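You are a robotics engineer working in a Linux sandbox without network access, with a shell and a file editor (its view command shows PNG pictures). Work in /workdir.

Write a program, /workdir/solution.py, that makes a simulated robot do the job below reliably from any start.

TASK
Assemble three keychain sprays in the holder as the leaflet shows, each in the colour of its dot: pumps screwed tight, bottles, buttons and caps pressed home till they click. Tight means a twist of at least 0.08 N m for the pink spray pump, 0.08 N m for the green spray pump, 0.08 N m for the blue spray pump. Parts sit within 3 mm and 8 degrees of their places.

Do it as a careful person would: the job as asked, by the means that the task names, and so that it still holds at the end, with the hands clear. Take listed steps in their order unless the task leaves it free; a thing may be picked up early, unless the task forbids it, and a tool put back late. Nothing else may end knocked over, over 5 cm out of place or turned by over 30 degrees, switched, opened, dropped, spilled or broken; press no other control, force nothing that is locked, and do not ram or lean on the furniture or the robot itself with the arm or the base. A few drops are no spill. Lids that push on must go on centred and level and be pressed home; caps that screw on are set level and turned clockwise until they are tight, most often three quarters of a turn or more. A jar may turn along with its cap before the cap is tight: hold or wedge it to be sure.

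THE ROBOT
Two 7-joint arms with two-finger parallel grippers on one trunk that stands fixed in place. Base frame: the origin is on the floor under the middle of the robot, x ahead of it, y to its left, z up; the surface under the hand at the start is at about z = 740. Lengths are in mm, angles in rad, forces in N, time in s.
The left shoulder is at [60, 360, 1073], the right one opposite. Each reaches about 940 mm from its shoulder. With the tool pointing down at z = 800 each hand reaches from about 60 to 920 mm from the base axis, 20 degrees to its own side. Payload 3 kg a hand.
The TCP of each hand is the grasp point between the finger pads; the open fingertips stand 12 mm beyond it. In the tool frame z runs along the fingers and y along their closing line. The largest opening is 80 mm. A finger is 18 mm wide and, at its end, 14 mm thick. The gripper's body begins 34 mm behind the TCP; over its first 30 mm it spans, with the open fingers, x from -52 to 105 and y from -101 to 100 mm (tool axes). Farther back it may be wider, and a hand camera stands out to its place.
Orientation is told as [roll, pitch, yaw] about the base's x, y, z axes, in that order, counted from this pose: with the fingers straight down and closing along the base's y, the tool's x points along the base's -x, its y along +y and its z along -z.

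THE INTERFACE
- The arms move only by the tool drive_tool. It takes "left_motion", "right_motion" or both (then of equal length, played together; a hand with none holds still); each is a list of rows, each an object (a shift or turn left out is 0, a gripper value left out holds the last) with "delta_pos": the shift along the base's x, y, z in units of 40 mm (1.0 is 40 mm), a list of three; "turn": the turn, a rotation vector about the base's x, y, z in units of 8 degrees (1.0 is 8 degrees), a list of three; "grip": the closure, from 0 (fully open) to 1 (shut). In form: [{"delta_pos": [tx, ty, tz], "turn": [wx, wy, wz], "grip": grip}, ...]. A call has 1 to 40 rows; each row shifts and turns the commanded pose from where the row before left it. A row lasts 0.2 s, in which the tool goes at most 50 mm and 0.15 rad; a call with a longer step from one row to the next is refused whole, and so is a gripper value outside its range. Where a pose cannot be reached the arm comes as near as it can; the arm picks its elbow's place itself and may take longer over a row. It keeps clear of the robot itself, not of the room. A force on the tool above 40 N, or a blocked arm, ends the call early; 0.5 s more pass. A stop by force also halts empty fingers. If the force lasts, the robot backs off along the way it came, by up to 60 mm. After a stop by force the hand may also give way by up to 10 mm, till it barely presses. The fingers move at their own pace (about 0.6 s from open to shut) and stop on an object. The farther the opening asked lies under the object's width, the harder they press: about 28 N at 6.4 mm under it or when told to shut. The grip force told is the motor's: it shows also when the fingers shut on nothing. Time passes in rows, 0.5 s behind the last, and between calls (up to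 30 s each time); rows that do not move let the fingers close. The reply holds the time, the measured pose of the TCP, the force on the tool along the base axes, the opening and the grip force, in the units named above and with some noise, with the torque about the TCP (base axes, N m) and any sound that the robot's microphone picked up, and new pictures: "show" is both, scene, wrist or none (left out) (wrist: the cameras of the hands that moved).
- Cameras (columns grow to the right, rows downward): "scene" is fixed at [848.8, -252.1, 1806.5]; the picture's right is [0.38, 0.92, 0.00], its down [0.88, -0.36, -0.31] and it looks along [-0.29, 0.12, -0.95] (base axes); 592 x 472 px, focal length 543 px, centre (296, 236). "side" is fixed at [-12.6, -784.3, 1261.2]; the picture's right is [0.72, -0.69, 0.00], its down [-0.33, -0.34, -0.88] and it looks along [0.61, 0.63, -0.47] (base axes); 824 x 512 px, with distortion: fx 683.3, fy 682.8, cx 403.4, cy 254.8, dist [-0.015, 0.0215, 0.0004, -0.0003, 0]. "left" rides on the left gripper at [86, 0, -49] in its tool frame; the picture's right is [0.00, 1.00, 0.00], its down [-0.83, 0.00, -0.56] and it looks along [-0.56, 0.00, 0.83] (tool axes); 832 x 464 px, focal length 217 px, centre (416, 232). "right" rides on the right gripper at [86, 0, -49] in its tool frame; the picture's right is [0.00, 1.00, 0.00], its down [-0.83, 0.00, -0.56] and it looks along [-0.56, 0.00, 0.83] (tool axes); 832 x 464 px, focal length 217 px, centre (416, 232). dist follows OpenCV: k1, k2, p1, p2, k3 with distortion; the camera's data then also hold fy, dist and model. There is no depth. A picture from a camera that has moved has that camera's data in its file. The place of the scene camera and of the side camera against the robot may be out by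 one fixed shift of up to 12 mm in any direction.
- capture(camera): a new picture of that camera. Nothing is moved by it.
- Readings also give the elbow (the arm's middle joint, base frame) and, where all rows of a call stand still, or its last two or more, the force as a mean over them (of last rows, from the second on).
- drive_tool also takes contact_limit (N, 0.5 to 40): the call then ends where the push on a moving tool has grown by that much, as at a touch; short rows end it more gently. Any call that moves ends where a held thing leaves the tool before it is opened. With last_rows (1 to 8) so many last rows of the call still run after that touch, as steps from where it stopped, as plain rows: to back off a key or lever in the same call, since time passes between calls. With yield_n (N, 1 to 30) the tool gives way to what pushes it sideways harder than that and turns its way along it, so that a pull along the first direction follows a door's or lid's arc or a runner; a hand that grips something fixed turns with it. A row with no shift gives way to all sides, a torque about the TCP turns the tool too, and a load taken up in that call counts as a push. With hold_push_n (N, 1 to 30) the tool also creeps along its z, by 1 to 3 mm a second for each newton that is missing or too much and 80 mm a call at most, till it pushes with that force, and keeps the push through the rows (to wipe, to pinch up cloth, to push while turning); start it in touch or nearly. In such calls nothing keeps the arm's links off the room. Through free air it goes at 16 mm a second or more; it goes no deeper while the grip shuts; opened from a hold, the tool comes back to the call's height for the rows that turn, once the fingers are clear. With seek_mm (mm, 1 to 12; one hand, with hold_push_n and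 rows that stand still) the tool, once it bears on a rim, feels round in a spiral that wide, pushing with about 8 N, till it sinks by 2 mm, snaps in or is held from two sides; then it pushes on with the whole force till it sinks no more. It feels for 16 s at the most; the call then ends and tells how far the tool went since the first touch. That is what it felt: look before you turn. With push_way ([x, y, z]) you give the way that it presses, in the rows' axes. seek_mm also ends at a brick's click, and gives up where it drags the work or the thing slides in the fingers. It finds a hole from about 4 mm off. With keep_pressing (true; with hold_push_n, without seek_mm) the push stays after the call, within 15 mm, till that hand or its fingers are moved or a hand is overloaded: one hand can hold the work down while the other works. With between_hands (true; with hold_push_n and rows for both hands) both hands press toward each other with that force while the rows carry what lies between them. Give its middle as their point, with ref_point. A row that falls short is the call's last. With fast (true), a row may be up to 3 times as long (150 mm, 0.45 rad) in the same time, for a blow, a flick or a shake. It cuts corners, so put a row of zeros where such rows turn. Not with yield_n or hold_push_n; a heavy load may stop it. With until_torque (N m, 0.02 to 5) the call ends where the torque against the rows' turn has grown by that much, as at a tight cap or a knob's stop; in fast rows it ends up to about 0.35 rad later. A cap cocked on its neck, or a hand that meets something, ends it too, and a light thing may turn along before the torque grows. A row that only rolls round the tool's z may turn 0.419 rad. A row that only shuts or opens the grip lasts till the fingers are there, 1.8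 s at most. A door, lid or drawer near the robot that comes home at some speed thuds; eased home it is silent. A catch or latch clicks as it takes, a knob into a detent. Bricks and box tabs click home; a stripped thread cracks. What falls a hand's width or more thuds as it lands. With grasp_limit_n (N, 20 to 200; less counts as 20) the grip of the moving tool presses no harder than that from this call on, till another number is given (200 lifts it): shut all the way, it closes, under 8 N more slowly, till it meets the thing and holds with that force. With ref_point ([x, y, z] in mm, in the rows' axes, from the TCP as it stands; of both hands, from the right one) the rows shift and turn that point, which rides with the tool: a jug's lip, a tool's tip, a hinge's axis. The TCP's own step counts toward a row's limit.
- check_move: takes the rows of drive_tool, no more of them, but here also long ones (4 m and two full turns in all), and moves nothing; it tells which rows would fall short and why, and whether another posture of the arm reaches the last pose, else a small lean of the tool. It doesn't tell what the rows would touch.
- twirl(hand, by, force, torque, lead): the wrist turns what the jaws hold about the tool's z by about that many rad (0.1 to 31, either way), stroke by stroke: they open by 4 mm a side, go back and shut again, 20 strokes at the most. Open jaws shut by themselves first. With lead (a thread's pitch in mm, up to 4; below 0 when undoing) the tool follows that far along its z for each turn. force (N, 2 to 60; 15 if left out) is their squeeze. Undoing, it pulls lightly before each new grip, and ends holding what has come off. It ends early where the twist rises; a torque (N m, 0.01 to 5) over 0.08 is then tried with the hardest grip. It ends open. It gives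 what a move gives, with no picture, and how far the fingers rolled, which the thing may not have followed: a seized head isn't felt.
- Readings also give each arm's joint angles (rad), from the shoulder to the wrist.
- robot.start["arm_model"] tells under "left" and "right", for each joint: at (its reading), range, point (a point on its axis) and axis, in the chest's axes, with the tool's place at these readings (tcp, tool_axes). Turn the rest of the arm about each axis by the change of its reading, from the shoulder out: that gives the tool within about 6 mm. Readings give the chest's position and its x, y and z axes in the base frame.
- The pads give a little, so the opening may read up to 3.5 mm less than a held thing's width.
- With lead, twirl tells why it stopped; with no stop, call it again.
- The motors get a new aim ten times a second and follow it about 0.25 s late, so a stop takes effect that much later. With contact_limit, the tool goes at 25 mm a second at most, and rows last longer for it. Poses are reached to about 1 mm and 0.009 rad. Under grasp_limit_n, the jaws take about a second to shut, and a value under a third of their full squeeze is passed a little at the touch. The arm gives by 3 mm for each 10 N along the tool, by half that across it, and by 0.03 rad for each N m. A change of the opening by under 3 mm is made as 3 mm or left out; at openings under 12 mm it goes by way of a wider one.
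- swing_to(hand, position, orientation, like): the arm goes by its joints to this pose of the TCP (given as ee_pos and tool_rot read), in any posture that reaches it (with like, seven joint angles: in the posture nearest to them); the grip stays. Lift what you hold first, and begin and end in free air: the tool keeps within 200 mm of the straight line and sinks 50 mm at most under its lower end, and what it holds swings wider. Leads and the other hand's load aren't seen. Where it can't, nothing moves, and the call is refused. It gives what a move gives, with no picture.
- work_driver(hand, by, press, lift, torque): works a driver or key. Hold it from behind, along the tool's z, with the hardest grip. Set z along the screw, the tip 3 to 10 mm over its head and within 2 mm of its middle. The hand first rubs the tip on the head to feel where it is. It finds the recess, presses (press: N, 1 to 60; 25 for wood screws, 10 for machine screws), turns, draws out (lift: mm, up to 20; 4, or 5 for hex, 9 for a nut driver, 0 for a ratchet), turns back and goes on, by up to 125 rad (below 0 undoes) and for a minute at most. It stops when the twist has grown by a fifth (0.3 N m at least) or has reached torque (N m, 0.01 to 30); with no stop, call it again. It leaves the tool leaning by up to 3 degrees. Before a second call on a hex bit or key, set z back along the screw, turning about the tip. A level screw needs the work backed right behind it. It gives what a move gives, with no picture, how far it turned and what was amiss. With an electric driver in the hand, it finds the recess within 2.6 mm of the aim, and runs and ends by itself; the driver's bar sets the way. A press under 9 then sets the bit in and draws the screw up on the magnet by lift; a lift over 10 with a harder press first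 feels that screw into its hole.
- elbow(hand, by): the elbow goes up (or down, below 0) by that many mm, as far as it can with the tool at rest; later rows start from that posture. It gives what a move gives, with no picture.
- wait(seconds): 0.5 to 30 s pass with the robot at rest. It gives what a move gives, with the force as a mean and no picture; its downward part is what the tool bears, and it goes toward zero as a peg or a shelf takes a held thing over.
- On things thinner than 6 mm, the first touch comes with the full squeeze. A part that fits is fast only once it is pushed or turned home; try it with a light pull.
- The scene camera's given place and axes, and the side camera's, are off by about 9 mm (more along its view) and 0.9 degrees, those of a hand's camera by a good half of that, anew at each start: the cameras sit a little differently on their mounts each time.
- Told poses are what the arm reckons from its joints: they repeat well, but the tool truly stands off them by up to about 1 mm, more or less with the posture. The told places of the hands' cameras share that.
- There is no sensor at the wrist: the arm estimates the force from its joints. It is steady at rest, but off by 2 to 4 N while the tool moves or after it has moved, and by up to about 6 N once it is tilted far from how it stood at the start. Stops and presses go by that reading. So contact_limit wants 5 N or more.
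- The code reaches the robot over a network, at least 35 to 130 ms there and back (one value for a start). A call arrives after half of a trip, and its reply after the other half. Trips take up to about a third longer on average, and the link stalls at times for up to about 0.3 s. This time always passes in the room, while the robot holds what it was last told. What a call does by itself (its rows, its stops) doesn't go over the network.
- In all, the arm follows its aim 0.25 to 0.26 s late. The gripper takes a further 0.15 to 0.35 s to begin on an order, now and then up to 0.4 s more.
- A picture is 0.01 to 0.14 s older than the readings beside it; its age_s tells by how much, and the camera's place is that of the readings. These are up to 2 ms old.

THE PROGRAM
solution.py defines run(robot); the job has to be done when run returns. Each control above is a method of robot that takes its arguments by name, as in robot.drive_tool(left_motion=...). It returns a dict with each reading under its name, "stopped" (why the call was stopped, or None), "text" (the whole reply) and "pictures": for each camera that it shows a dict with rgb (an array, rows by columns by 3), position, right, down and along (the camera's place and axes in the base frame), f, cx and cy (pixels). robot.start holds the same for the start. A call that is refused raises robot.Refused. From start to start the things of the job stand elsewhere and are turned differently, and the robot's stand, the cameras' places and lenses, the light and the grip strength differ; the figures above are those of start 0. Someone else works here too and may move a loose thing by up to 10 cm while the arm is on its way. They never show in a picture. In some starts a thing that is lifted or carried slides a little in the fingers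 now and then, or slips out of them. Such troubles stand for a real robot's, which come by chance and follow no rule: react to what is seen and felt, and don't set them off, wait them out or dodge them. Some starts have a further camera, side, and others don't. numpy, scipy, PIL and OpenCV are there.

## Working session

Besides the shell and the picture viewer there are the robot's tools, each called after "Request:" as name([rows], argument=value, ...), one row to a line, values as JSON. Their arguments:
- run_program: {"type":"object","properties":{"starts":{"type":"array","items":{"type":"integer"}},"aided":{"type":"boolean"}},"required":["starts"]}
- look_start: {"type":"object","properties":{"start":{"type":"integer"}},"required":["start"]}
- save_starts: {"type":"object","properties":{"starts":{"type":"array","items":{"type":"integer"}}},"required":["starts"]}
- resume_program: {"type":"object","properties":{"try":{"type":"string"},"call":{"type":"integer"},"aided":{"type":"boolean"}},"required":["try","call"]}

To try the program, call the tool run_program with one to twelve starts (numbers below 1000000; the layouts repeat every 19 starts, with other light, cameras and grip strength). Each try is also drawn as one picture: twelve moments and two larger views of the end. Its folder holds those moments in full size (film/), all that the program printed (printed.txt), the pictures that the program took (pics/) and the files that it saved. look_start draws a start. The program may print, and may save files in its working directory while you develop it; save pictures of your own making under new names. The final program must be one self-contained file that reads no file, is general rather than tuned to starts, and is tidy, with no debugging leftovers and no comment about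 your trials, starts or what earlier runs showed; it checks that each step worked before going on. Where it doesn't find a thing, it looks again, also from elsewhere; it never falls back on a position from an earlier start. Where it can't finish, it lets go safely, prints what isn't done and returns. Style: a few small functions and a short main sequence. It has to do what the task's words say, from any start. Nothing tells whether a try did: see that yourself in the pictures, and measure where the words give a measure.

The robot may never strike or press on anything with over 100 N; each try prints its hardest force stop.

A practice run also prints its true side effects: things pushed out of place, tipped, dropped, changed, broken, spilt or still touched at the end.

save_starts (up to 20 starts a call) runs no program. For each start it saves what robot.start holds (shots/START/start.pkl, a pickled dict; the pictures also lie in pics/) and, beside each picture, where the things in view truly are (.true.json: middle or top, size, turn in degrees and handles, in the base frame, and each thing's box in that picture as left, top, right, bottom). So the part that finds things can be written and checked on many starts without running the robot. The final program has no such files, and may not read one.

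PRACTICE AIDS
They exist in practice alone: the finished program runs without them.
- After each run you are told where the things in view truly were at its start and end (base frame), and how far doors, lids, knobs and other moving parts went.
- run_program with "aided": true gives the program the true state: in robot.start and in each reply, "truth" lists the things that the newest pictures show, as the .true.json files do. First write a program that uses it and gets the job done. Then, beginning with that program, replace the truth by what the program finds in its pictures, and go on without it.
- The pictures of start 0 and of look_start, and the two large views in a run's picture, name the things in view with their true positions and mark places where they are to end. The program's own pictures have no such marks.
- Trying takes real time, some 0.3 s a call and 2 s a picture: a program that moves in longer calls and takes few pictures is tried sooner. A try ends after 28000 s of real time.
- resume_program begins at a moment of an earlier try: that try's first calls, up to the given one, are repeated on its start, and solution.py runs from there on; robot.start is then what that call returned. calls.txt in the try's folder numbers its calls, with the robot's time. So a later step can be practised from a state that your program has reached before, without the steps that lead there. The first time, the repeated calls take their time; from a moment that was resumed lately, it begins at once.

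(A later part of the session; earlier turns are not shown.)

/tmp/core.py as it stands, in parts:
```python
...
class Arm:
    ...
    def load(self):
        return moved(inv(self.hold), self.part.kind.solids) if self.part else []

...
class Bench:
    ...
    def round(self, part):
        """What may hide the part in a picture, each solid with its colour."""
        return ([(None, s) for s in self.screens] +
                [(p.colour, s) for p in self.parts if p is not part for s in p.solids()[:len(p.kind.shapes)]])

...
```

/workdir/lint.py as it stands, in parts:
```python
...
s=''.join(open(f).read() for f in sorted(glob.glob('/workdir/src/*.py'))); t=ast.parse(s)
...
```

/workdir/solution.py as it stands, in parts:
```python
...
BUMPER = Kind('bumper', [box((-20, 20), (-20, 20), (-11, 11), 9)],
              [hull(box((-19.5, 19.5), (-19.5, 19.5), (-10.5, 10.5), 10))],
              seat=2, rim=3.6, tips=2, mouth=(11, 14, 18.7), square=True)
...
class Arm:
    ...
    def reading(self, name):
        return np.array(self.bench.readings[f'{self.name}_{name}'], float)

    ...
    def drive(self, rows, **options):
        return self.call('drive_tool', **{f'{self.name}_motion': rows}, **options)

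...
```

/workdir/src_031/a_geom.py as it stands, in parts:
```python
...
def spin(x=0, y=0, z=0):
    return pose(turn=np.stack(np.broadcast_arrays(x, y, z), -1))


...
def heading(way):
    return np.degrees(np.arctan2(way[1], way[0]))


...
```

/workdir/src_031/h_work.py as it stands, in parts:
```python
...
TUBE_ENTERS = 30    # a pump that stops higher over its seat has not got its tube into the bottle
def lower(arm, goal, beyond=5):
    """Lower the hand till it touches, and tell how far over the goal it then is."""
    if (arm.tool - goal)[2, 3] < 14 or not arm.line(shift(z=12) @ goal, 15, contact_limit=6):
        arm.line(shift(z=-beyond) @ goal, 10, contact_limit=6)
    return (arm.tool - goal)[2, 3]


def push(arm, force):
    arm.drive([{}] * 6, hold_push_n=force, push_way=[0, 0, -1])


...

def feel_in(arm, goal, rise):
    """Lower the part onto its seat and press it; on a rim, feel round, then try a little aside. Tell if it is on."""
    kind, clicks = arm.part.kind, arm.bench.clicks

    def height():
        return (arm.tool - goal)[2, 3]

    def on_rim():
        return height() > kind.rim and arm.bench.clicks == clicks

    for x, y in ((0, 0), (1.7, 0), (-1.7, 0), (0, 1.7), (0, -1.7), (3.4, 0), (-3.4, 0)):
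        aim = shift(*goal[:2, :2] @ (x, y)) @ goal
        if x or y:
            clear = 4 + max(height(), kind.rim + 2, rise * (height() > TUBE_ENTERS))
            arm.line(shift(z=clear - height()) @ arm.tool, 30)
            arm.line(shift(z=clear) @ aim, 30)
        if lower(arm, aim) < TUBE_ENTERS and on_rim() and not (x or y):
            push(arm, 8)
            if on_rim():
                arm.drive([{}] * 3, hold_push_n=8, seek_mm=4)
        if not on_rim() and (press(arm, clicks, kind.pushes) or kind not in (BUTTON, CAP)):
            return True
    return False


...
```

```bash
cd /workdir; cat src/d_arm.py; diff -r src src_031 && echo same; cat mk.sh
```

```text
# ------------------------------------------------------------------ the arms

SWING = np.array([0.9] * 6 + [1.7])     # the most that each joint turns in one swing (rad)


class Trouble(Exception):
    """A step did not go as it should."""


class NoWay(Trouble):
    """An arm cannot get to a pose."""


class Joints:
    """An arm's kinematics, for many postures at once."""

    def __init__(self, start, name):
        model = start['arm_model'][name]
        chest = shift(*start['chest position'])
        chest[:3, :3] = np.transpose(start['chest axes'])
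        self.zero, (self.low, self.high) = np.array(model['at']), np.transpose(model['range'])
        self.points = apply(chest, model['point'])
        self.axes = model['axis'] / norm(model['axis'], axis=1, keepdims=True) @ chest[:3, :3].T
        self.cross = np.cross(np.eye(3), self.axes[:, None])
        self.tool = shift(*model['tcp'])
        self.tool[:3, :3] = Rotation.from_matrix(np.transpose(model['tool_axes'])).as_matrix()
        self.tool = chest @ self.tool

    def forward(self, postures):
        """The tool's poses, and the joints' points and axes."""
        a = (postures - self.zero)[:, :, None, None]
        turns = np.eye(3) + np.sin(a) * self.cross + (1 - np.cos(a)) * (self.cross @ self.cross)
        T, points, axes = np.tile(np.eye(4), (len(a), 1, 1)), [], []
        for j in range(7):
            points.append(T[:, :3, :3] @ self.points[j] + T[:, :3, 3])
            axes.append(T[:, :3, :3] @ self.axes[j])
            T[:, :3, :3] = T[:, :3, :3] @ turns[:, j]
            T[:, :3, 3] = points[-1] - T[:, :3, :3] @ self.points[j]
        return T @ self.tool, np.stack(points, 1), np.stack(axes, 1)

    def solve(self, goal, seeds):
        """The postures, found from the seeds, that put the tool at the goal."""
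        q = np.clip(seeds, self.low, self.high)
        for _ in range(24):
            T, points, axes = self.forward(q)
            turn = Rotation.from_matrix(goal[:3, :3] @ T[:, :3, :3].transpose(0, 2, 1)).as_rotvec()
            error = np.c_[(goal[:3, 3] - T[:, :3, 3]) / 300, turn]
            done = norm(error, axis=1) < 2e-3
            if done.all():
                break
            J = np.concatenate([np.cross(axes, T[:, None, :3, 3] - points) / 300, axes], 2)
            step = (J @ np.linalg.solve(J.transpose(0, 2, 1) @ J + 1e-3 * np.eye(6), error[..., None]))[..., 0]
            step *= np.minimum(1, 0.5 / (np.abs(step).max(1, keepdims=True) + 1e-9))
            q = np.clip(q + step, self.low + 0.15, self.high - 0.15)
        return q[done]

    def link_gap(self, postures, solids):
        """How far the elbow, the forearm and the wrist stay from the solids."""
        _, points, axes = self.forward(postures)
        elbow, wrist = points[:, 3], points[:, 5]
        balls = [(elbow, 125), ((elbow + wrist) / 2, 105), (wrist + 65 * axes[:, 5], 70),
                 (wrist - 65 * axes[:, 5], 70), (wrist, 80)]
        return np.min([distance(centre, solids) - radius for centre, radius in balls], axis=0)


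class Arm:
    def __init__(self, bench, name):
        self.bench, self.robot, self.name = bench, bench.robot, name
        self.side = 1 if name == 'left' else -1
        self.rest = shift(400, self.side * 400, 1040) @ DOWN
        self.joints = Joints(self.robot.start, name)
        self.bias = np.eye(4)       # from this arm's reckoning to the bench as both arms know it
        self.mount = inv(self.tool) @ camera_pose(self.robot.start['pictures'][name])
        self.fix = np.eye(4)        # where the camera truly sits, against its told pose
        self.white = None           # the camera's colour cast
        self.part = None            # the part in the hand,
        self.hold = None            # the tool's pose in that part's frame,
        self.held_width = 0         # and the opening with which it was taken

    def reading(self, name):
        return np.array(self.bench.readings[f'{self.name}_{name}'], float)

    @property
    def tool(self):
        T = shift(*self.reading('ee_pos'))
        T[:3, :3] = Rotation.from_euler('xyz', self.reading('tool_rot')).as_matrix()
        return self.bias @ T @ DOWN

    @property
    def width(self):
        return float(self.reading('grip_width'))

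    def load(self):
        return moved(inv(self.hold), self.part.kind.solids) if self.part else []

    def body(self):
        return moved(self.tool, PALM + fingers(self.width) + self.load())

    def look(self):
        view = View(self.robot.capture(camera=self.name)['pictures'][self.name], self.white)
        view.camera, view.tool = self.bias @ view.told @ self.fix, self.bias @ view.told @ inv(self.mount)
        view.hand = moved(view.tool, PALM[:1] + fingers(self.width))
        return view

    def call(self, control, **arguments):
        reply = getattr(self.robot, control)(**arguments)
        self.bench.readings.update(reply)
        heard = ' '.join(line for line in reply['text'].splitlines() if line.startswith('heard'))
        self.bench.clicks += heard.count('snap')
        self.bench.pops += heard.count('pop')
        if 'blocked' in (reply['stopped'] or ''):
            raise Trouble(f'the {self.name} arm was blocked')
        if self.part and self.width < max(self.held_width - 4, self.held_width / 3):
            part, self.part = self.part, None
            raise Trouble(f'the {part} slipped out of the hand')
        return reply

    def drive(self, rows, **options):
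        return self.call('drive_tool', **{f'{self.name}_motion': rows}, **options)

    def line(self, goal, speed=120, **options):
        """Go straight to a pose of the tool, and tell whether something stopped it."""
        way, turn = goal[:3, 3] - self.tool[:3, 3], turn_between(self.tool, goal)
        count = int(min(40, max(norm(way) / (0.2 * speed), norm(turn) / 6) + 1))
        row = {'delta_pos': (way / count / 40).tolist(), 'turn': (turn / count / 8).tolist()}
        return bool(self.drive([row] * count, **options)['stopped'])

    def creep(self, goal):
        """Go gently to a pose, and tell whether the hand got there without meeting anything."""
        self.line(goal, 16, contact_limit=7)
        return norm((self.tool - goal)[:3, 3]) < 3.5

    def grip(self, opening, squeeze=200):
        if abs(opening - self.width) > 2 or opening == 0:
            self.drive([{'grip': 1 - opening / 80}], grasp_limit_n=squeeze)

    def pinch(self, part, hold, least, most):
        """Shut the fingers on a part, and open them again unless their opening tells that they have it."""
        opening = self.width
        self.grip(0, part.kind.squeeze)
        if not max(least - 4, 0.6) < self.width < most + 2:
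            self.grip(opening)
            raise Trouble(f'the fingers missed the {part}')
        self.part, self.hold, self.held_width = part, hold, self.width
        part.pose, part.fast = None, False

    def let_go(self, spare=12):
        self.part = None
        self.grip(min(self.width + spare, 80))

    def link_gap(self, postures):
        return self.joints.link_gap(postures, self.bench.furniture + moved(self.bench.other(self).rest, [RESTING_ARM]))

    def posture(self, goal, near=None):
        """An easy posture for a pose of the tool, elbow up and clear of the room, and its cost; or None."""
        near = self.reading('joint angles') if near is None else near
        toward = np.radians(heading(goal[:3, 3] - self.joints.points[0])) * self.joints.axes[0, 2]
        seeds = [near] + [(toward - 0.6 * swivel, 0.3, swivel, 2.0, bend, 0.9, roll)
                          for swivel in (-0.7, 0, 0.7) for bend in (-1, 0, 1) for roll in (-2.6, -0.8, 1)]
        q = self.joints.solve(goal, np.array(seeds))
        q = q[np.abs(q[:, 2]) < 0.9]
        gap = self.link_gap(q) if len(q) else np.zeros(0)
        q, gap = q[gap > 5], gap[gap > 5]
        if len(q) == 0:
            return None, np.inf
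        spare = np.minimum(q - self.joints.low, self.joints.high - q)
        cost = (0.3 * np.abs(q - near).max(1) + 0.5 * q[:, 2] ** 2 + 0.5 * (q[:, 0] - toward) ** 2
                + 0.15 * q[:, 4] ** 2 + np.exp(-gap / 20) + np.exp(2 - spare / 0.12).sum(1))
        return q[np.argmin(cost)], cost.min()

    def reaches(self, goal):
        return self.posture(goal)[1] < 5

    def bother(self, goal):
        """A rough cost of turning the hand to a pose; it cannot roll through where its camera points inward."""
        now, then = [(self.side * heading(-T[:3, 0]) - 110) % 360 for T in (self.tool, goal)]
        return abs(then - now) / 400 + (abs(then - 200) / 200) ** 4

    def way_is_free(self, start, end):
        """Whether a swing between two postures keeps clear of things, the more so away from its ends."""
        steps = np.linspace(start, end, int(np.abs(end - start).max() / 0.02) + 3)
        tools, links, things = self.joints.forward(steps)[0], self.link_gap(steps), self.bench.obstacles(self)
        points = np.concatenate([PALM_SKIN[::3], skin(fingers(self.width) + self.load(), 8)])
        from_ends = norm(tools[:, None, :3, 3] - tools[[0, -1], :3, 3], axis=2).min(1)
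        needs = max(gap_to(apply(tools[0], points), things, 6.3) - 0.3, 0.5) + np.clip((from_ends - 40) / 6, 0, 12)
        return (links[1:].min() > min(0, links[0] - 1) and
                all(gap_to(apply(T, points), things, need + 1) > need for T, need in zip(tools[1:-1], needs[1:-1])))

    def routes(self, goal, end):
        """Lists of postures that lead to the goal: straight, then by way of higher poses, then by the place of rest."""
        yield [end]
        for height in (110, 160, 220, 280):
            over = [self.posture(shift(z=max(0, HOLDER_TOP + height - T[2, 3])) @ T, q)[0]
                    for T, q in ((self.tool, None), (goal, end))]
            yield from ([over[0], end], [over[1], end], over + [end])
        aside = self.posture(self.rest)[0]
        yield from ([aside, end], [over[0], aside, over[1], end])

    def route_is_free(self, route):
        starts = [self.reading('joint angles')] + route
        return all(q is not None for q in route) and all(map(self.way_is_free, starts, route))

    def swing_by_joints(self, posture, tool):
        angles = Rotation.from_matrix((tool @ DOWN)[:3, :3]).as_euler('xyz')
        return self.call('swing_to', hand=self.name, position=tool[:3, 3].tolist(), orientation=angles.tolist(),
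                         like=posture.tolist())['stopped']

    def follow(self, route, goal):
        """Go through the postures in short swings, which keep to the checked way; go back if one is stopped."""
        postures = [self.reading('joint angles')]
        for q in route:
            postures += list(np.linspace(postures[-1], q, int((np.abs(q - postures[-1]) / SWING).max()) + 2)[1:])
        tools = self.joints.forward(np.array(postures))[0]
        tools[[0, -1]] = inv(self.bias) @ [self.tool, goal]
        for last, step in pairwise(zip(postures, tools)):
            if self.swing_by_joints(*step):
                self.swing_by_joints(*last)
                raise Trouble(f'the {self.name} arm was stopped on its way')

    def swing(self, goal):
        """Go to a pose through free air."""
        end = self.posture(goal)[0]
        for route in islice(filter(self.route_is_free, [] if end is None else self.routes(goal, end)), 2):
            with suppress(self.robot.Refused):
                return self.follow(route, goal)
        raise NoWay(f'the {self.name} arm has no free way')

    def park(self):
        """Go to the place of rest; from too near the other arm, first go straight aside."""
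        if norm((self.tool - self.rest)[:3, 3]) > 10:
            try:
                self.swing(self.rest)
            except NoWay:
                way = shift(y=self.side * np.arange(20, 101, 20), z=np.arange(10, 51, 10)) @ self.tool
                if room(way, self.width, self.bench.obstacles(self)) > 10:
                    self.line(way[-1], 60)
                self.swing(self.rest)
same
#!/bin/sh
cat /workdir/src/*.py /workdir/dev_log.py "$@" > /workdir/solution.py
```

```bash
cd /workdir; cat src/*.py > solution.py; ls -d */ | head -50; ls runs 2>/dev/null | tail -5; grep -rh "TRIAL B" --include=*.txt . 2>/dev/null | cut -c1-220 | head -40
```

```text
__pycache__/
pics/
runs/
shots/
src/
src_013/
src_014/
src_015/
src_018/
src_024/
src_025/
src_027/
src_029/
src_031/
start0/
v/
032_start219
032_start220
034_start213
035_start214
035_start215
  63    103 TRIAL B [1.9 -0.3] OK L7.0 P6.6 dF[-3.1 1.6 6.5] N0.1 dF[-2.0 1.2 4.1] end [0.5 0.5] Fend [-2.0 1.2 4.1] holder [-0.1 -0.8] tilt 1 dz -13 t 8
  84    130 TRIAL B [1.0 1.2] OK L0.2 end [1.0 0.7] Fend [0.0 0.0 0.0] holder [-0.2 -0.2] tilt 0 dz -14 t 4
 109    162 TRIAL B [-2.0 -1.3] RIM L8.1 P7.8 dF[0.9 1.3 7.9] N7.1 dF[-0.8 -0.3 8.1] N6.9 dF[1.2 1.2 7.3] end [-0.1 -0.6] Fend [1.2 1.2 7.3] holder [0.1 -0.9] tilt 0 dz -13 t 9
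 132    192 TRIAL B [0.0 1.8] OK L6.5 P-0.0 dF[-2.5 1.5 10.2] end [0.4 1.3] Fend [-2.5 1.5 10.2] holder [0.5 0.5] tilt 0 dz -13 t 6
 155    219 TRIAL B [-0.1 -1.0] OK L7.5 P7.1 dF[-2.3 2.0 6.4] N6.8 dF[0.3 2.0 7.2] N-0.1 dF[-2.2 1.8 7.7] end [-0.4 1.6] Fend [-2.2 1.8 7.7] holder [0.1 0.5] tilt 0 dz -13 t 9
 179    250 TRIAL B [-2.6 0.1] OK L6.8 P5.3 dF[5.0 1.1 2.3] N-0.0 dF[-1.2 1.5 7.6] end [-0.8 0.2] Fend [-1.2 1.5 7.6] holder [0.1 -0.9] tilt 0 dz -13 t 8
 204    282 TRIAL B [1.0 -0.7] RIM L9.8 P9.7 dF[-2.7 1.4 6.4] N9.6 dF[2.8 -1.1 5.1] N9.6 dF[-0.2 -0.5 5.9] end [1.7 -1.1] Fend [-0.2 -0.5 5.9] holder [-0.2 0.4] tilt 0 dz -13 t 9
 229    314 TRIAL B [1.5 -1.0] RIM L9.6 P8.8 dF[-3.7 0.8 7.7] N7.6 dF[-2.0 -0.2 7.7] N7.3 dF[-0.4 -0.9 7.5] end [-0.5 -0.9] Fend [-0.4 -0.9 7.5] holder [-0.2 -0.3] tilt 0 dz -13 t 10
 254    346 TRIAL B [1.6 1.3] RIM L8.5 P8.1 dF[-3.0 1.3 6.4] N7.3 dF[-3.0 -0.4 7.8] N6.5 dF[0.3 0.0 6.3] end [-0.7 1.0] Fend [0.3 0.0 6.3] holder [-0.2 1.9] tilt 1 dz -14 t 9
 279    377 TRIAL B [1.9 0.6] RIM L8.6 P8.3 dF[-4.2 -0.3 6.6] N7.0 dF[-2.5 0.8 5.2] N6.2 dF[-2.3 1.1 4.8] end [-0.5 0.3] Fend [-2.3 1.1 4.8] holder [0.0 -0.9] tilt 0 dz -13 t 9
 303    407 TRIAL B [1.5 0.9] OK L7.6 P7.2 dF[-4.4 0.8 8.3] N3.0 dF[1.4 -0.7 -0.7] end [0.1 0.4] Fend [1.4 -0.7 -0.7] holder [-0.2 -1.0] tilt 0 dz -13 t 8
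 328    439 TRIAL B [2.1 -0.9] RIM L8.0 P7.7 dF[-3.0 1.3 6.8] N7.7 dF[-1.7 0.4 8.5] N6.9 dF[-0.4 0.5 7.3] end [1.1 -0.5] Fend [-0.4 0.5 7.3] holder [0.2 0.3] tilt 1 dz -13 t 9
 353    471 TRIAL B [0.2 -1.8] OK L7.9 P7.4 dF[-1.3 2.2 6.1] N5.9 dF[0.7 3.3 3.2] N-0.3 dF[-1.4 0.5 8.9] end [-0.1 -0.1] Fend [-1.4 0.5 8.9] holder [0.1 -0.1] tilt 0 dz -13 t 10
 377    501 TRIAL B [1.2 -0.1] OK L7.2 P6.9 dF[-3.3 1.3 6.8] N-0.0 dF[-1.1 1.3 6.2] end [0.2 0.1] Fend [-1.1 1.3 6.2] holder [0.2 -0.0] tilt 0 dz -14 t 7
 400    530 TRIAL B [0.7 -1.1] OK L6.6 P-0.0 dF[-0.4 1.5 3.5] end [1.0 -0.6] Fend [-0.4 1.5 3.5] holder [-0.2 -0.3] tilt 0 dz -13 t 6
  63    104 TRIAL B [0.2 1.0] RIM L8.3 P7.2 dF[-2.3 -3.2 7.7] N6.8 dF[0.0 -2.5 7.3] N6.5 dF[-0.5 -1.1 7.1] end [0.1 0.3] Fend [-0.5 -1.1 7.1] holder [0.3 -0.1] tilt 0 dz -14 t 11
  88    138 TRIAL B [2.1 0.4] RIM L8.5 P8.1 dF[-3.8 -1.1 6.9] N7.1 dF[-3.9 0.3 7.1] N6.6 dF[-2.5 -1.2 8.1] end [0.2 0.2] Fend [-2.5 -1.2 8.1] holder [-0.2 0.0] tilt 0 dz -14 t 10
 113    172 TRIAL B [2.1 1.1] RIM L8.0 P7.6 dF[-4.0 -2.1 7.3] N7.4 dF[-0.7 -1.0 7.1] N7.0 dF[-1.0 0.6 7.8] end [0.9 0.5] Fend [-1.0 0.6 7.8] holder [0.0 0.2] tilt 0 dz -13 t 10
 138    206 TRIAL B [0.7 2.0] RIM L8.2 P7.8 dF[-1.9 -3.4 5.6] N7.7 dF[-1.3 -0.6 6.4] N7.0 dF[-1.1 -2.8 6.5] end [0.9 0.6] Fend [-1.1 -2.8 6.5] holder [-0.1 -0.1] tilt 0 dz -13 t 10
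 162    237 TRIAL B [1.5 -1.2] OK L6.9 P6.6 dF[-3.7 -0.4 7.4] N-0.1 dF[-2.7 -1.0 6.1] end [0.2 -0.8] Fend [-2.7 -1.0 6.1] holder [0.1 0.2] tilt 0 dz -14 t 8
 187    272 TRIAL B [1.2 0.0] OK L6.9 P6.8 dF[-3.2 -2.0 7.6] N6.6 dF[-0.9 -1.1 6.9] N-0.0 dF[-1.7 -2.0 7.5] end [-0.3 -1.1] Fend [-1.7 -2.0 7.5] holder [-0.1 -0.4] tilt 0 dz -14 t 10
 212    306 TRIAL B [2.1 1.4] RIM L7.9 P7.7 dF[-2.5 -1.6 5.8] N7.5 dF[-0.9 -1.1 6.4] N6.5 dF[-0.2 -1.0 5.9] end [0.5 0.2] Fend [-0.2 -1.0 5.9] holder [0.0 -0.1] tilt 0 dz -15 t 10
 237    340 TRIAL B [1.0 1.7] OK L7.7 P7.3 dF[-2.6 -3.5 7.9] N6.9 dF[-0.6 -0.7 6.6] N0.1 dF[1.4 -1.5 3.3] end [-0.5 -0.2] Fend [1.4 -1.5 3.3] holder [-0.2 0.2] tilt 0 dz -13 t 10
 328    481 TRIAL B [-1.9 1.4] RIM L8.1 P7.6 dF[-2.1 -2.7 6.4] N7.2 dF[2.4 -1.1 5.5] N6.4 dF[0.9 0.5 1.5] end [-0.2 0.4] Fend [0.9 0.5 1.5] holder [-0.0 -0.1] tilt 1 dz -14 t 10
 349    508 TRIAL B [-1.4 0.4] OK L6.9 P2.8 dF[2.3 0.3 -0.6] end [-0.7 0.7] Fend [2.3 0.3 -0.6] holder [-0.1 0.3] tilt 0 dz -14 t 6
 370    535 TRIAL B [-1.0 -0.5] OK L6.5 P0.4 dF[0.6 0.1 8.1] end [-0.3 -0.8] Fend [0.6 0.1 8.1] holder [-0.9 -0.6] tilt 1 dz -13 t 6
 394    565 TRIAL B [1.6 -1.5] OK L7.4 P7.0 dF[-3.6 -1.9 7.0] N6.4 dF[-0.6 1.6 6.2] N0.3 dF[-1.8 -0.8 6.2] end [0.1 -0.5] Fend [-1.8 -0.8 6.2] holder [0.1 -0.1] tilt 0 dz -13 t 10
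 416    594 TRIAL B [-0.2 -1.9] OK L6.7 P-0.1 dF[-2.7 0.2 11.1] end [-0.5 -1.5] Fend [-2.7 0.2 11.1] holder [-0.5 -1.6] tilt 1 dz -13 t 6
 438    620 TRIAL B [-0.6 0.9] OK L6.7 P3.5 dF[0.9 -0.2 0.4] end [-0.2 0.3] Fend [0.9 -0.2 0.4] holder [-0.5 0.1] tilt 0 dz -13 t 6
 460    647 TRIAL B [-0.8 1.0] OK L6.2 P-0.5 dF[-2.3 -3.1 8.4] end [-0.4 0.7] Fend [-2.3 -3.1 8.4] holder [-0.1 0.3] tilt 1 dz -13 t 6
 482    675 TRIAL B [-1.1 0.5] OK L5.8 P-0.2 dF[-3.2 -2.3 10.3] end [-0.7 0.4] Fend [-3.2 -2.3 10.3] holder [0.2 0.1] tilt 0 dz -13 t 6
 504    703 TRIAL B [-2.3 -0.3] OK L7.5 P6.7 dF[-0.5 -1.1 8.2] N6.3 dF[3.1 1.0 7.2] N-0.1 dF[-1.7 -3.5 10.2] end [-0.3 -1.0] Fend [-1.7 -3.5 10.2] holder [-1.0 -0.6] tilt 0 dz -13 t 10
 527    734 TRIAL B [1.1 0.6] OK L6.5 P6.2 dF[-2.4 -2.1 5.8] N-0.4 dF[-2.4 -1.7 7.6] end [0.3 0.2] Fend [-2.4 -1.7 7.6] holder [-0.0 0.2] tilt 0 dz -13 t 8
 551    766 TRIAL B [1.6 -1.2] OK L6.8 P6.5 dF[-4.7 -0.7 6.8] N0.6 dF[-0.2 1.7 0.3] end [0.9 -0.9] Fend [-0.2 1.7 0.3] holder [0.2 -0.5] tilt 0 dz -13 t 8
 573    795 TRIAL B [-0.3 -2.2] OK L-0.2 end [0.0 -1.0] Fend [0.0 0.0 0.0] holder [-0.5 -0.7] tilt 0 dz -12 t 5
 597    825 TRIAL B [2.2 0.4] RIM L7.3 P7.0 dF[-3.4 -2.9 7.4] N6.8 dF[-2.2 0.0 7.9] N6.4 dF[0.1 -0.5 8.9] end [1.4 0.5] Fend [0.1 -0.5 8.9] holder [0.1 0.0] tilt 0 dz -13 t 10
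 617    851 TRIAL B [1.3 -0.3] OK L-0.4 end [0.7 -0.4] Fend [0.0 0.0 0.0] holder [0.1 0.0] tilt 0 dz -13 t 5
 642    885 TRIAL B [0.9 1.5] OK L7.3 P6.9 dF[1.1 -1.1 4.5] N6.5 dF[-2.2 -1.3 6.1] N0.6 dF[2.5 0.0 -0.5] end [0.6 0.0] Fend [2.5 0.0 -0.5] holder [-0.0 0.0] tilt 0 dz -13 t 10
```

```bash
cd /workdir; cat src/b_model.py | sed -n 1,140p
```

```text
# ------------------------------------------------------------------ the bench, the parts, the hand

COLOURS = ('pink', 'green', 'blue')
HOLDER_TOP = 767
DOT_PITCH, DOT_SIZE, DOT_TO_POCKET = 80, 12, 33
TUBE = 3.3      # the width of a pump's tube

# The furniture, counted from the middle of the holder's top.
TABLE = box((-231, 516), (-548, 586), (-70, -27))
MAT = box((-165, 122), (-400, 401), (-27, -19))
WALL = box((-1000, 1000), (586, 700), (-800, 1200))
HOLDER = box((-43, 32), (-125, 125), (-19, 0))
RACK = [box((68.5, 98.5), (-380, -170), (42, 52.5)),
        box((68.5, 98.5), (-380, -370), (-19, 52)), box((68.5, 98.5), (-180, -170), (-19, 52))]
LEAFLET = moved(pose((146, 0, -27), (0, 30.4, 0)), [box((0, 40), (-209, 211), (0, 308))])
CLUTTER = [box((236, 480), (304, 520), (-27, 45), 15), box((255, 460), (320, 510), (45, 100), 40),    # a bin
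           box((228, 420), (-460, -276), (-27, 15)),                                                # shirts
           box((45, 700), (-1300, -550), (-800, 135))]                                              # a cabinet
POSTS = [post(d, (-19, top), -86, y) for y in (205, 275, 345) for d, top in ((20, -8), (12, -2))]


def hull(*solids):
    return np.concatenate([corners(solid) for solid in solids])


@dataclass(eq=False)
class Kind:
    """A kind of part. When it is fitted, its z points up and its x at the dot."""
    name: str
    solids: list
    shapes: list        # its coloured pieces, as they show in pictures
    seat: float         # its height over the holder when it is fitted
    rim: float          # from this high over its seat it has landed on a rim
    tips: float         # how far down its z the fingertips reach when they fit it
    split: float = 0    # how far up its z the fingers reach that pass it to the other hand
    mouth: tuple = ()   # a cup's open end: its place along z, and the radii of its hole and of its lip
    blur: float = 0.5   # how softly its colour ends at its outline
    squeeze: float = 200    # the hardest grip that it gets (N)
    pushes: tuple = ()      # the forces with which it is pressed, in turn, till it clicks (N)
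    square: bool = False
    faces_dot: bool = False

    @property
    def width(self):
        return 2 * self.solids[0].half[1]


BUMPER = Kind('bumper', [box((-20, 20), (-20, 20), (-11, 11), 9)],
              [hull(box((-19.5, 19.5), (-19.5, 19.5), (-10.5, 10.5), 10))],
              seat=2, rim=3.6, tips=2, mouth=(11, 14, 18.7), square=True)
BOTTLE = Kind('bottle', [box((-17, 17), (-17, 17), (-32, 30), 6), post(14, (30, 51))],
              [hull(box((-16.3, 16.3), (-16.3, 16.3), (-31.3, 24.5), 7), post(18, (30, 32))),
               hull(post(13.5, (30, 50.5)))],
              seat=25.5, rim=9, tips=7, split=-12, blur=1.2, squeeze=22, pushes=(18, 24, 30), square=True)
COLLAR = Kind('collar', [post(26, (-2.5, 2.5)), box((10, 21), (-3.5, 3.5), (-2, 2)), post(22, (-1.5, 1.5), 28)],
              [hull(post(26, (-2.5, 2.5))), hull(box((10, 21), (-3, 3), (-1.5, 1.5)))],
              seat=63, rim=6, tips=-3, faces_dot=True)
PUMP = Kind('pump', [post(24, (-8, 8)), post(18, (8, 14)), post(4, (14, 21)),
                     post(7, (-15, -8)), post(TUBE, (-71, -15))],
            [hull(post(24, (-7.5, 7.5))), hull(post(17.5, (8, 14)))], seat=73, rim=9, tips=-4, split=-23)
BUTTON = Kind('button', [post(13, (-6.5, 6.5))], [hull(post(13, (-6.5, 5.5)), post(11.5, (5.5, 6.5)))],
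              seat=94, rim=3.5, tips=-4, mouth=(-6.5, 1.5, 4.7), pushes=(12, 15), faces_dot=True)
CAP = Kind('cap', [post(22, (-12, 12))], [hull(post(21.5, (-12, 10)), post(18, (10, 12)))],
           seat=93, rim=4, tips=-2, mouth=(-12, 7, 10), blur=0.8, pushes=(12, 17))
KINDS = (BUMPER, BOTTLE, COLLAR, PUMP, BUTTON, CAP)

PALM = [box((-19, 19), (-102, 102), (-110, -34), 10), box((-27, 27), (-60, 60), (-110, -60), 20),
        box((-52, -19), (-16, 16), (-81, -44.5)),
        *moved(pose((88.5, 0, -64), (0, -34, 0)), [box((-12.5, 12.5), (-13, 13), (-13.5, 13.5))]),   # the camera
        *moved(pose((54, 0, -83), (0, -21, 0)), [box((-28, 28), (-7, 7), (-6, 6))]),                 # and its stalk
        post(90, (-260, -105)), box((-25, 25), (0, 90), (-155, -115))]
OPEN_PADS = [box((-9, 9), (40, 49.4), (-3.9, 12)), box((-9, 9), (-49.4, -40), (-3.9, 12))]
RESTING_ARM = box((-70, 330), (-125, 125), (-420, 35))
DOWN = spin(y=180)                                  # the tool points down, its camera toward the robot


def fingers(opening):
    w = opening / 2
    one = [box((-9, 9), (w, w + 14), (-5, 12)), box((-9, 9), (w + 2, w + 20), (-14, -5)),
           box((-10, 10), (w + 4, w + 26), (-34, -14))]
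    return one + moved(spin(z=180), one)


PALM_SKIN = np.concatenate([skin(PALM[:5], 8), skin(PALM[5:], 16)])
ROUGH_PALM, ROUGH_FINGERS = skin(PALM[:5], 14), skin(fingers(0.01), 9)
```

```bash
cd /workdir; grep -n "seek" runs/032_start213/calls.txt | cut -c1-260 | head; sed -n 1,3p runs/032_start213/calls.txt | cut -c1-200; ls runs/032_start213; cat dev_log.py | head -80
```

```text
1 2.6 s swing_to
2 4.3 s swing_to
3 5.5 s swing_to
calls.txt
film
film.png
pics
printed.txt
solution.py

# ---------------------------------------------------------------- development harness
import pickle as _pickle, time as _time, traceback as _tb
class Logged:
    def __init__(s, robot):
        s._r = robot; s.start = robot.start; s.Refused = robot.Refused; s.n = 0; s.t = 0
        s.f = open('calls.pkl', 'wb'); s.put('start', {}, robot.start)
    def put(s, name, kw, r):
        r = dict(r)
        if 'pictures' in r:
            r['pictures'] = {k: {**p, 'rgb': cv2.imencode('.png', np.asarray(p['rgb']), [cv2.IMWRITE_PNG_COMPRESSION, 1])[1]} for k, p in r['pictures'].items() if k != 'side'}
        _pickle.dump((name, kw, r), s.f); s.f.flush()
    def __getattr__(s, name):
        def call(**kw):
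            s.n += 1
            if s.t > 2600: raise RuntimeError('dev time limit')
            try: r = getattr(s._r, name)(**kw)
            except s.Refused as e:
                s.put(name, kw, {'refused': str(e)}); raise
            s.put(name, kw, r); s.t = r.get('time_s', s.t)
            return r
        return call
```

```bash
cd /workdir; cat > t90.py <<'E'
import sys,glob,pickle,re,collections,numpy as np
rows=collections.defaultdict(list)
for d in sorted(glob.glob('runs/02[49]_start*')+glob.glob('runs/018_start*')+glob.glob('runs/015_start*')):
    try: f=open(d+'/calls.pkl','rb')
    except: continue
    t=0; prev=None
    while True:
        try: name,kw,r=pickle.load(f)
        except Exception: break
        if 'refused' in r: continue
        if 'seek_mm' in kw:
            h='left' if 'left_motion' in kw else 'right'
            w=r[h+'_grip_width']; kind={39:'bumper',32:'bottle',25:'collar',23:'pump',12:'button',21:'cap'}
            k=kind[min(kind,key=lambda x:abs(x-w))]
            dz=r[h+'_ee_pos'][2]-prev[h+'_ee_pos'][2]; dxy=np.hypot(*(np.array(r[h+'_ee_pos'][:2])-prev[h+'_ee_pos'][:2]))
            rows[k].append((d[5:],round(r['time_s']-t,1),round(dz,1),round(dxy,1),(r['stopped'] or '')[:70]))
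        if 'time_s' in r and 'left_ee_pos' in r: t=r['time_s']; prev=r
for k,v in rows.items():
    print(k,len(v))
    for x in v:
        if k!='bumper' or x[1]>8: print('  ',*x)
E
python t90.py | cut -c1-150 | head -120
```

```text
bottle 11
   015_start59 3.5 -8.1 1.0 stopped in row 3 (left hand): it sank and bears again, or is held from
   015_start59 5.3 -9.5 2.3 stopped in row 3 (right hand): it sank and bears again, or is held fro
   015_start61 9.7 -14.1 3.2 stopped in row 3 (right hand): it sank and bears again, or is held fro
   015_start63 18.9 -15.1 3.8 
   015_start63 6.9 -15.2 1.7 stopped in row 3 (right hand): it sank and bears again, or is held fro
   015_start65 5.9 -16.0 2.5 stopped in row 3 (right hand): it sank and bears again, or is held fro
   015_start69 2.9 -6.5 1.0 stopped in row 3 (right hand): it sank and bears again, or is held fro
   018_start103 12.9 -2.6 1.2 stopped in row 3 (right hand): the force on the tool passed its limit 
   018_start106 5.9 -11.1 1.4 stopped in row 3 (right hand): it sank and bears again, or is held fro
   024_start118 6.5 -10.0 1.1 stopped in row 3 (right hand): it sank and bears again, or is held fro
   024_start119 5.2 -17.1 3.4 stopped in row 3 (right hand): it sank and bears again, or is held fro
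bumper 44
   015_start62 10.7 -6.6 7.3 stopped in row 3 (left hand): it sank and bears again, or is held from
   015_start62 15.8 -6.3 9.4 
   015_start62 15.4 -6.2 9.2 
   018_start101 17.7 -6.3 8.3 
   024_start114 17.2 -5.6 7.3 
   024_start115 14.8 -5.3 8.8 
   024_start130 17.4 -5.8 7.2 
cap 2
   015_start61 17.2 -0.4 0.4 
   015_start61 17.1 -0.3 1.4 
collar 1
   015_start70 18.1 -16.5 2.3 
button 1
   024_start118 16.9 -0.2 0.3 
```

```bash
cd /workdir; python - <<'E'
p='src/h_work.py'; s=open(p).read()
old='''        if lower(arm, aim) < TUBE_ENTERS and on_rim() and not (x or y):
            push(arm, 8)
            if on_rim():
                arm.drive([{}] * 3, hold_push_n=8, seek_mm=4)
'''
new='''        if lower(arm, aim) < TUBE_ENTERS and on_rim() and not (x or y):
            feel_round(arm, on_rim)
'''
assert old in s; s=s.replace(old,new)
old='''def feel_in(arm, goal, rise):
'''
new='''def feel_round(arm, on_rim):
    """Feel for the way in. A bumper goes where the pocket's chamfer pushes it, for a spiral could drag the holder."""
    touch = arm.reading('contact_force')
    push(arm, 8)
    if arm.part.kind is BUMPER:
        for _ in range(6):
            if on_rim():
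                aside = 1.2 * spin(z=heading(arm.reading('contact_force') - touch))[:3, 0]
                arm.drive([{'delta_pos': (aside / 40).tolist()}] + [{}] * 6, hold_push_n=8, push_way=[0, 0, -1])
    elif on_rim():
        arm.drive([{}] * 3, hold_push_n=8, seek_mm=4)


def feel_in(arm, goal, rise):
'''
assert s.count(old)==1; s=s.replace(old,new); open(p,'w').write(s)
E
grep -n -A4 "^def heading\|^def spin" src/a_geom.py; cat src/*.py > solution.py; python lint.py; python -c "
import solution as S, numpy as np
print((1.2*S.spin(z=S.heading(np.array([-3.,1.5,7])))[:3,0]/40).tolist(), S.heading(np.zeros(3)))"; cp -r src src_036
```

```text
38:def spin(x=0, y=0, z=0):
39-    return pose(turn=np.stack(np.broadcast_arrays(x, y, z), -1))
40-
41-
42-def apply(T, points):
--
55:def heading(way):
56-    return np.degrees(np.arctan2(way[1], way[0]))
57-
58-
59-def box(x, y, z, radius=0):
long calibrate 25
long loose_options 33
unused run 1790
1799 lines; 0 over 120
[-0.026832815729997468, 0.013416407864998741, 0.0] 0.0
```

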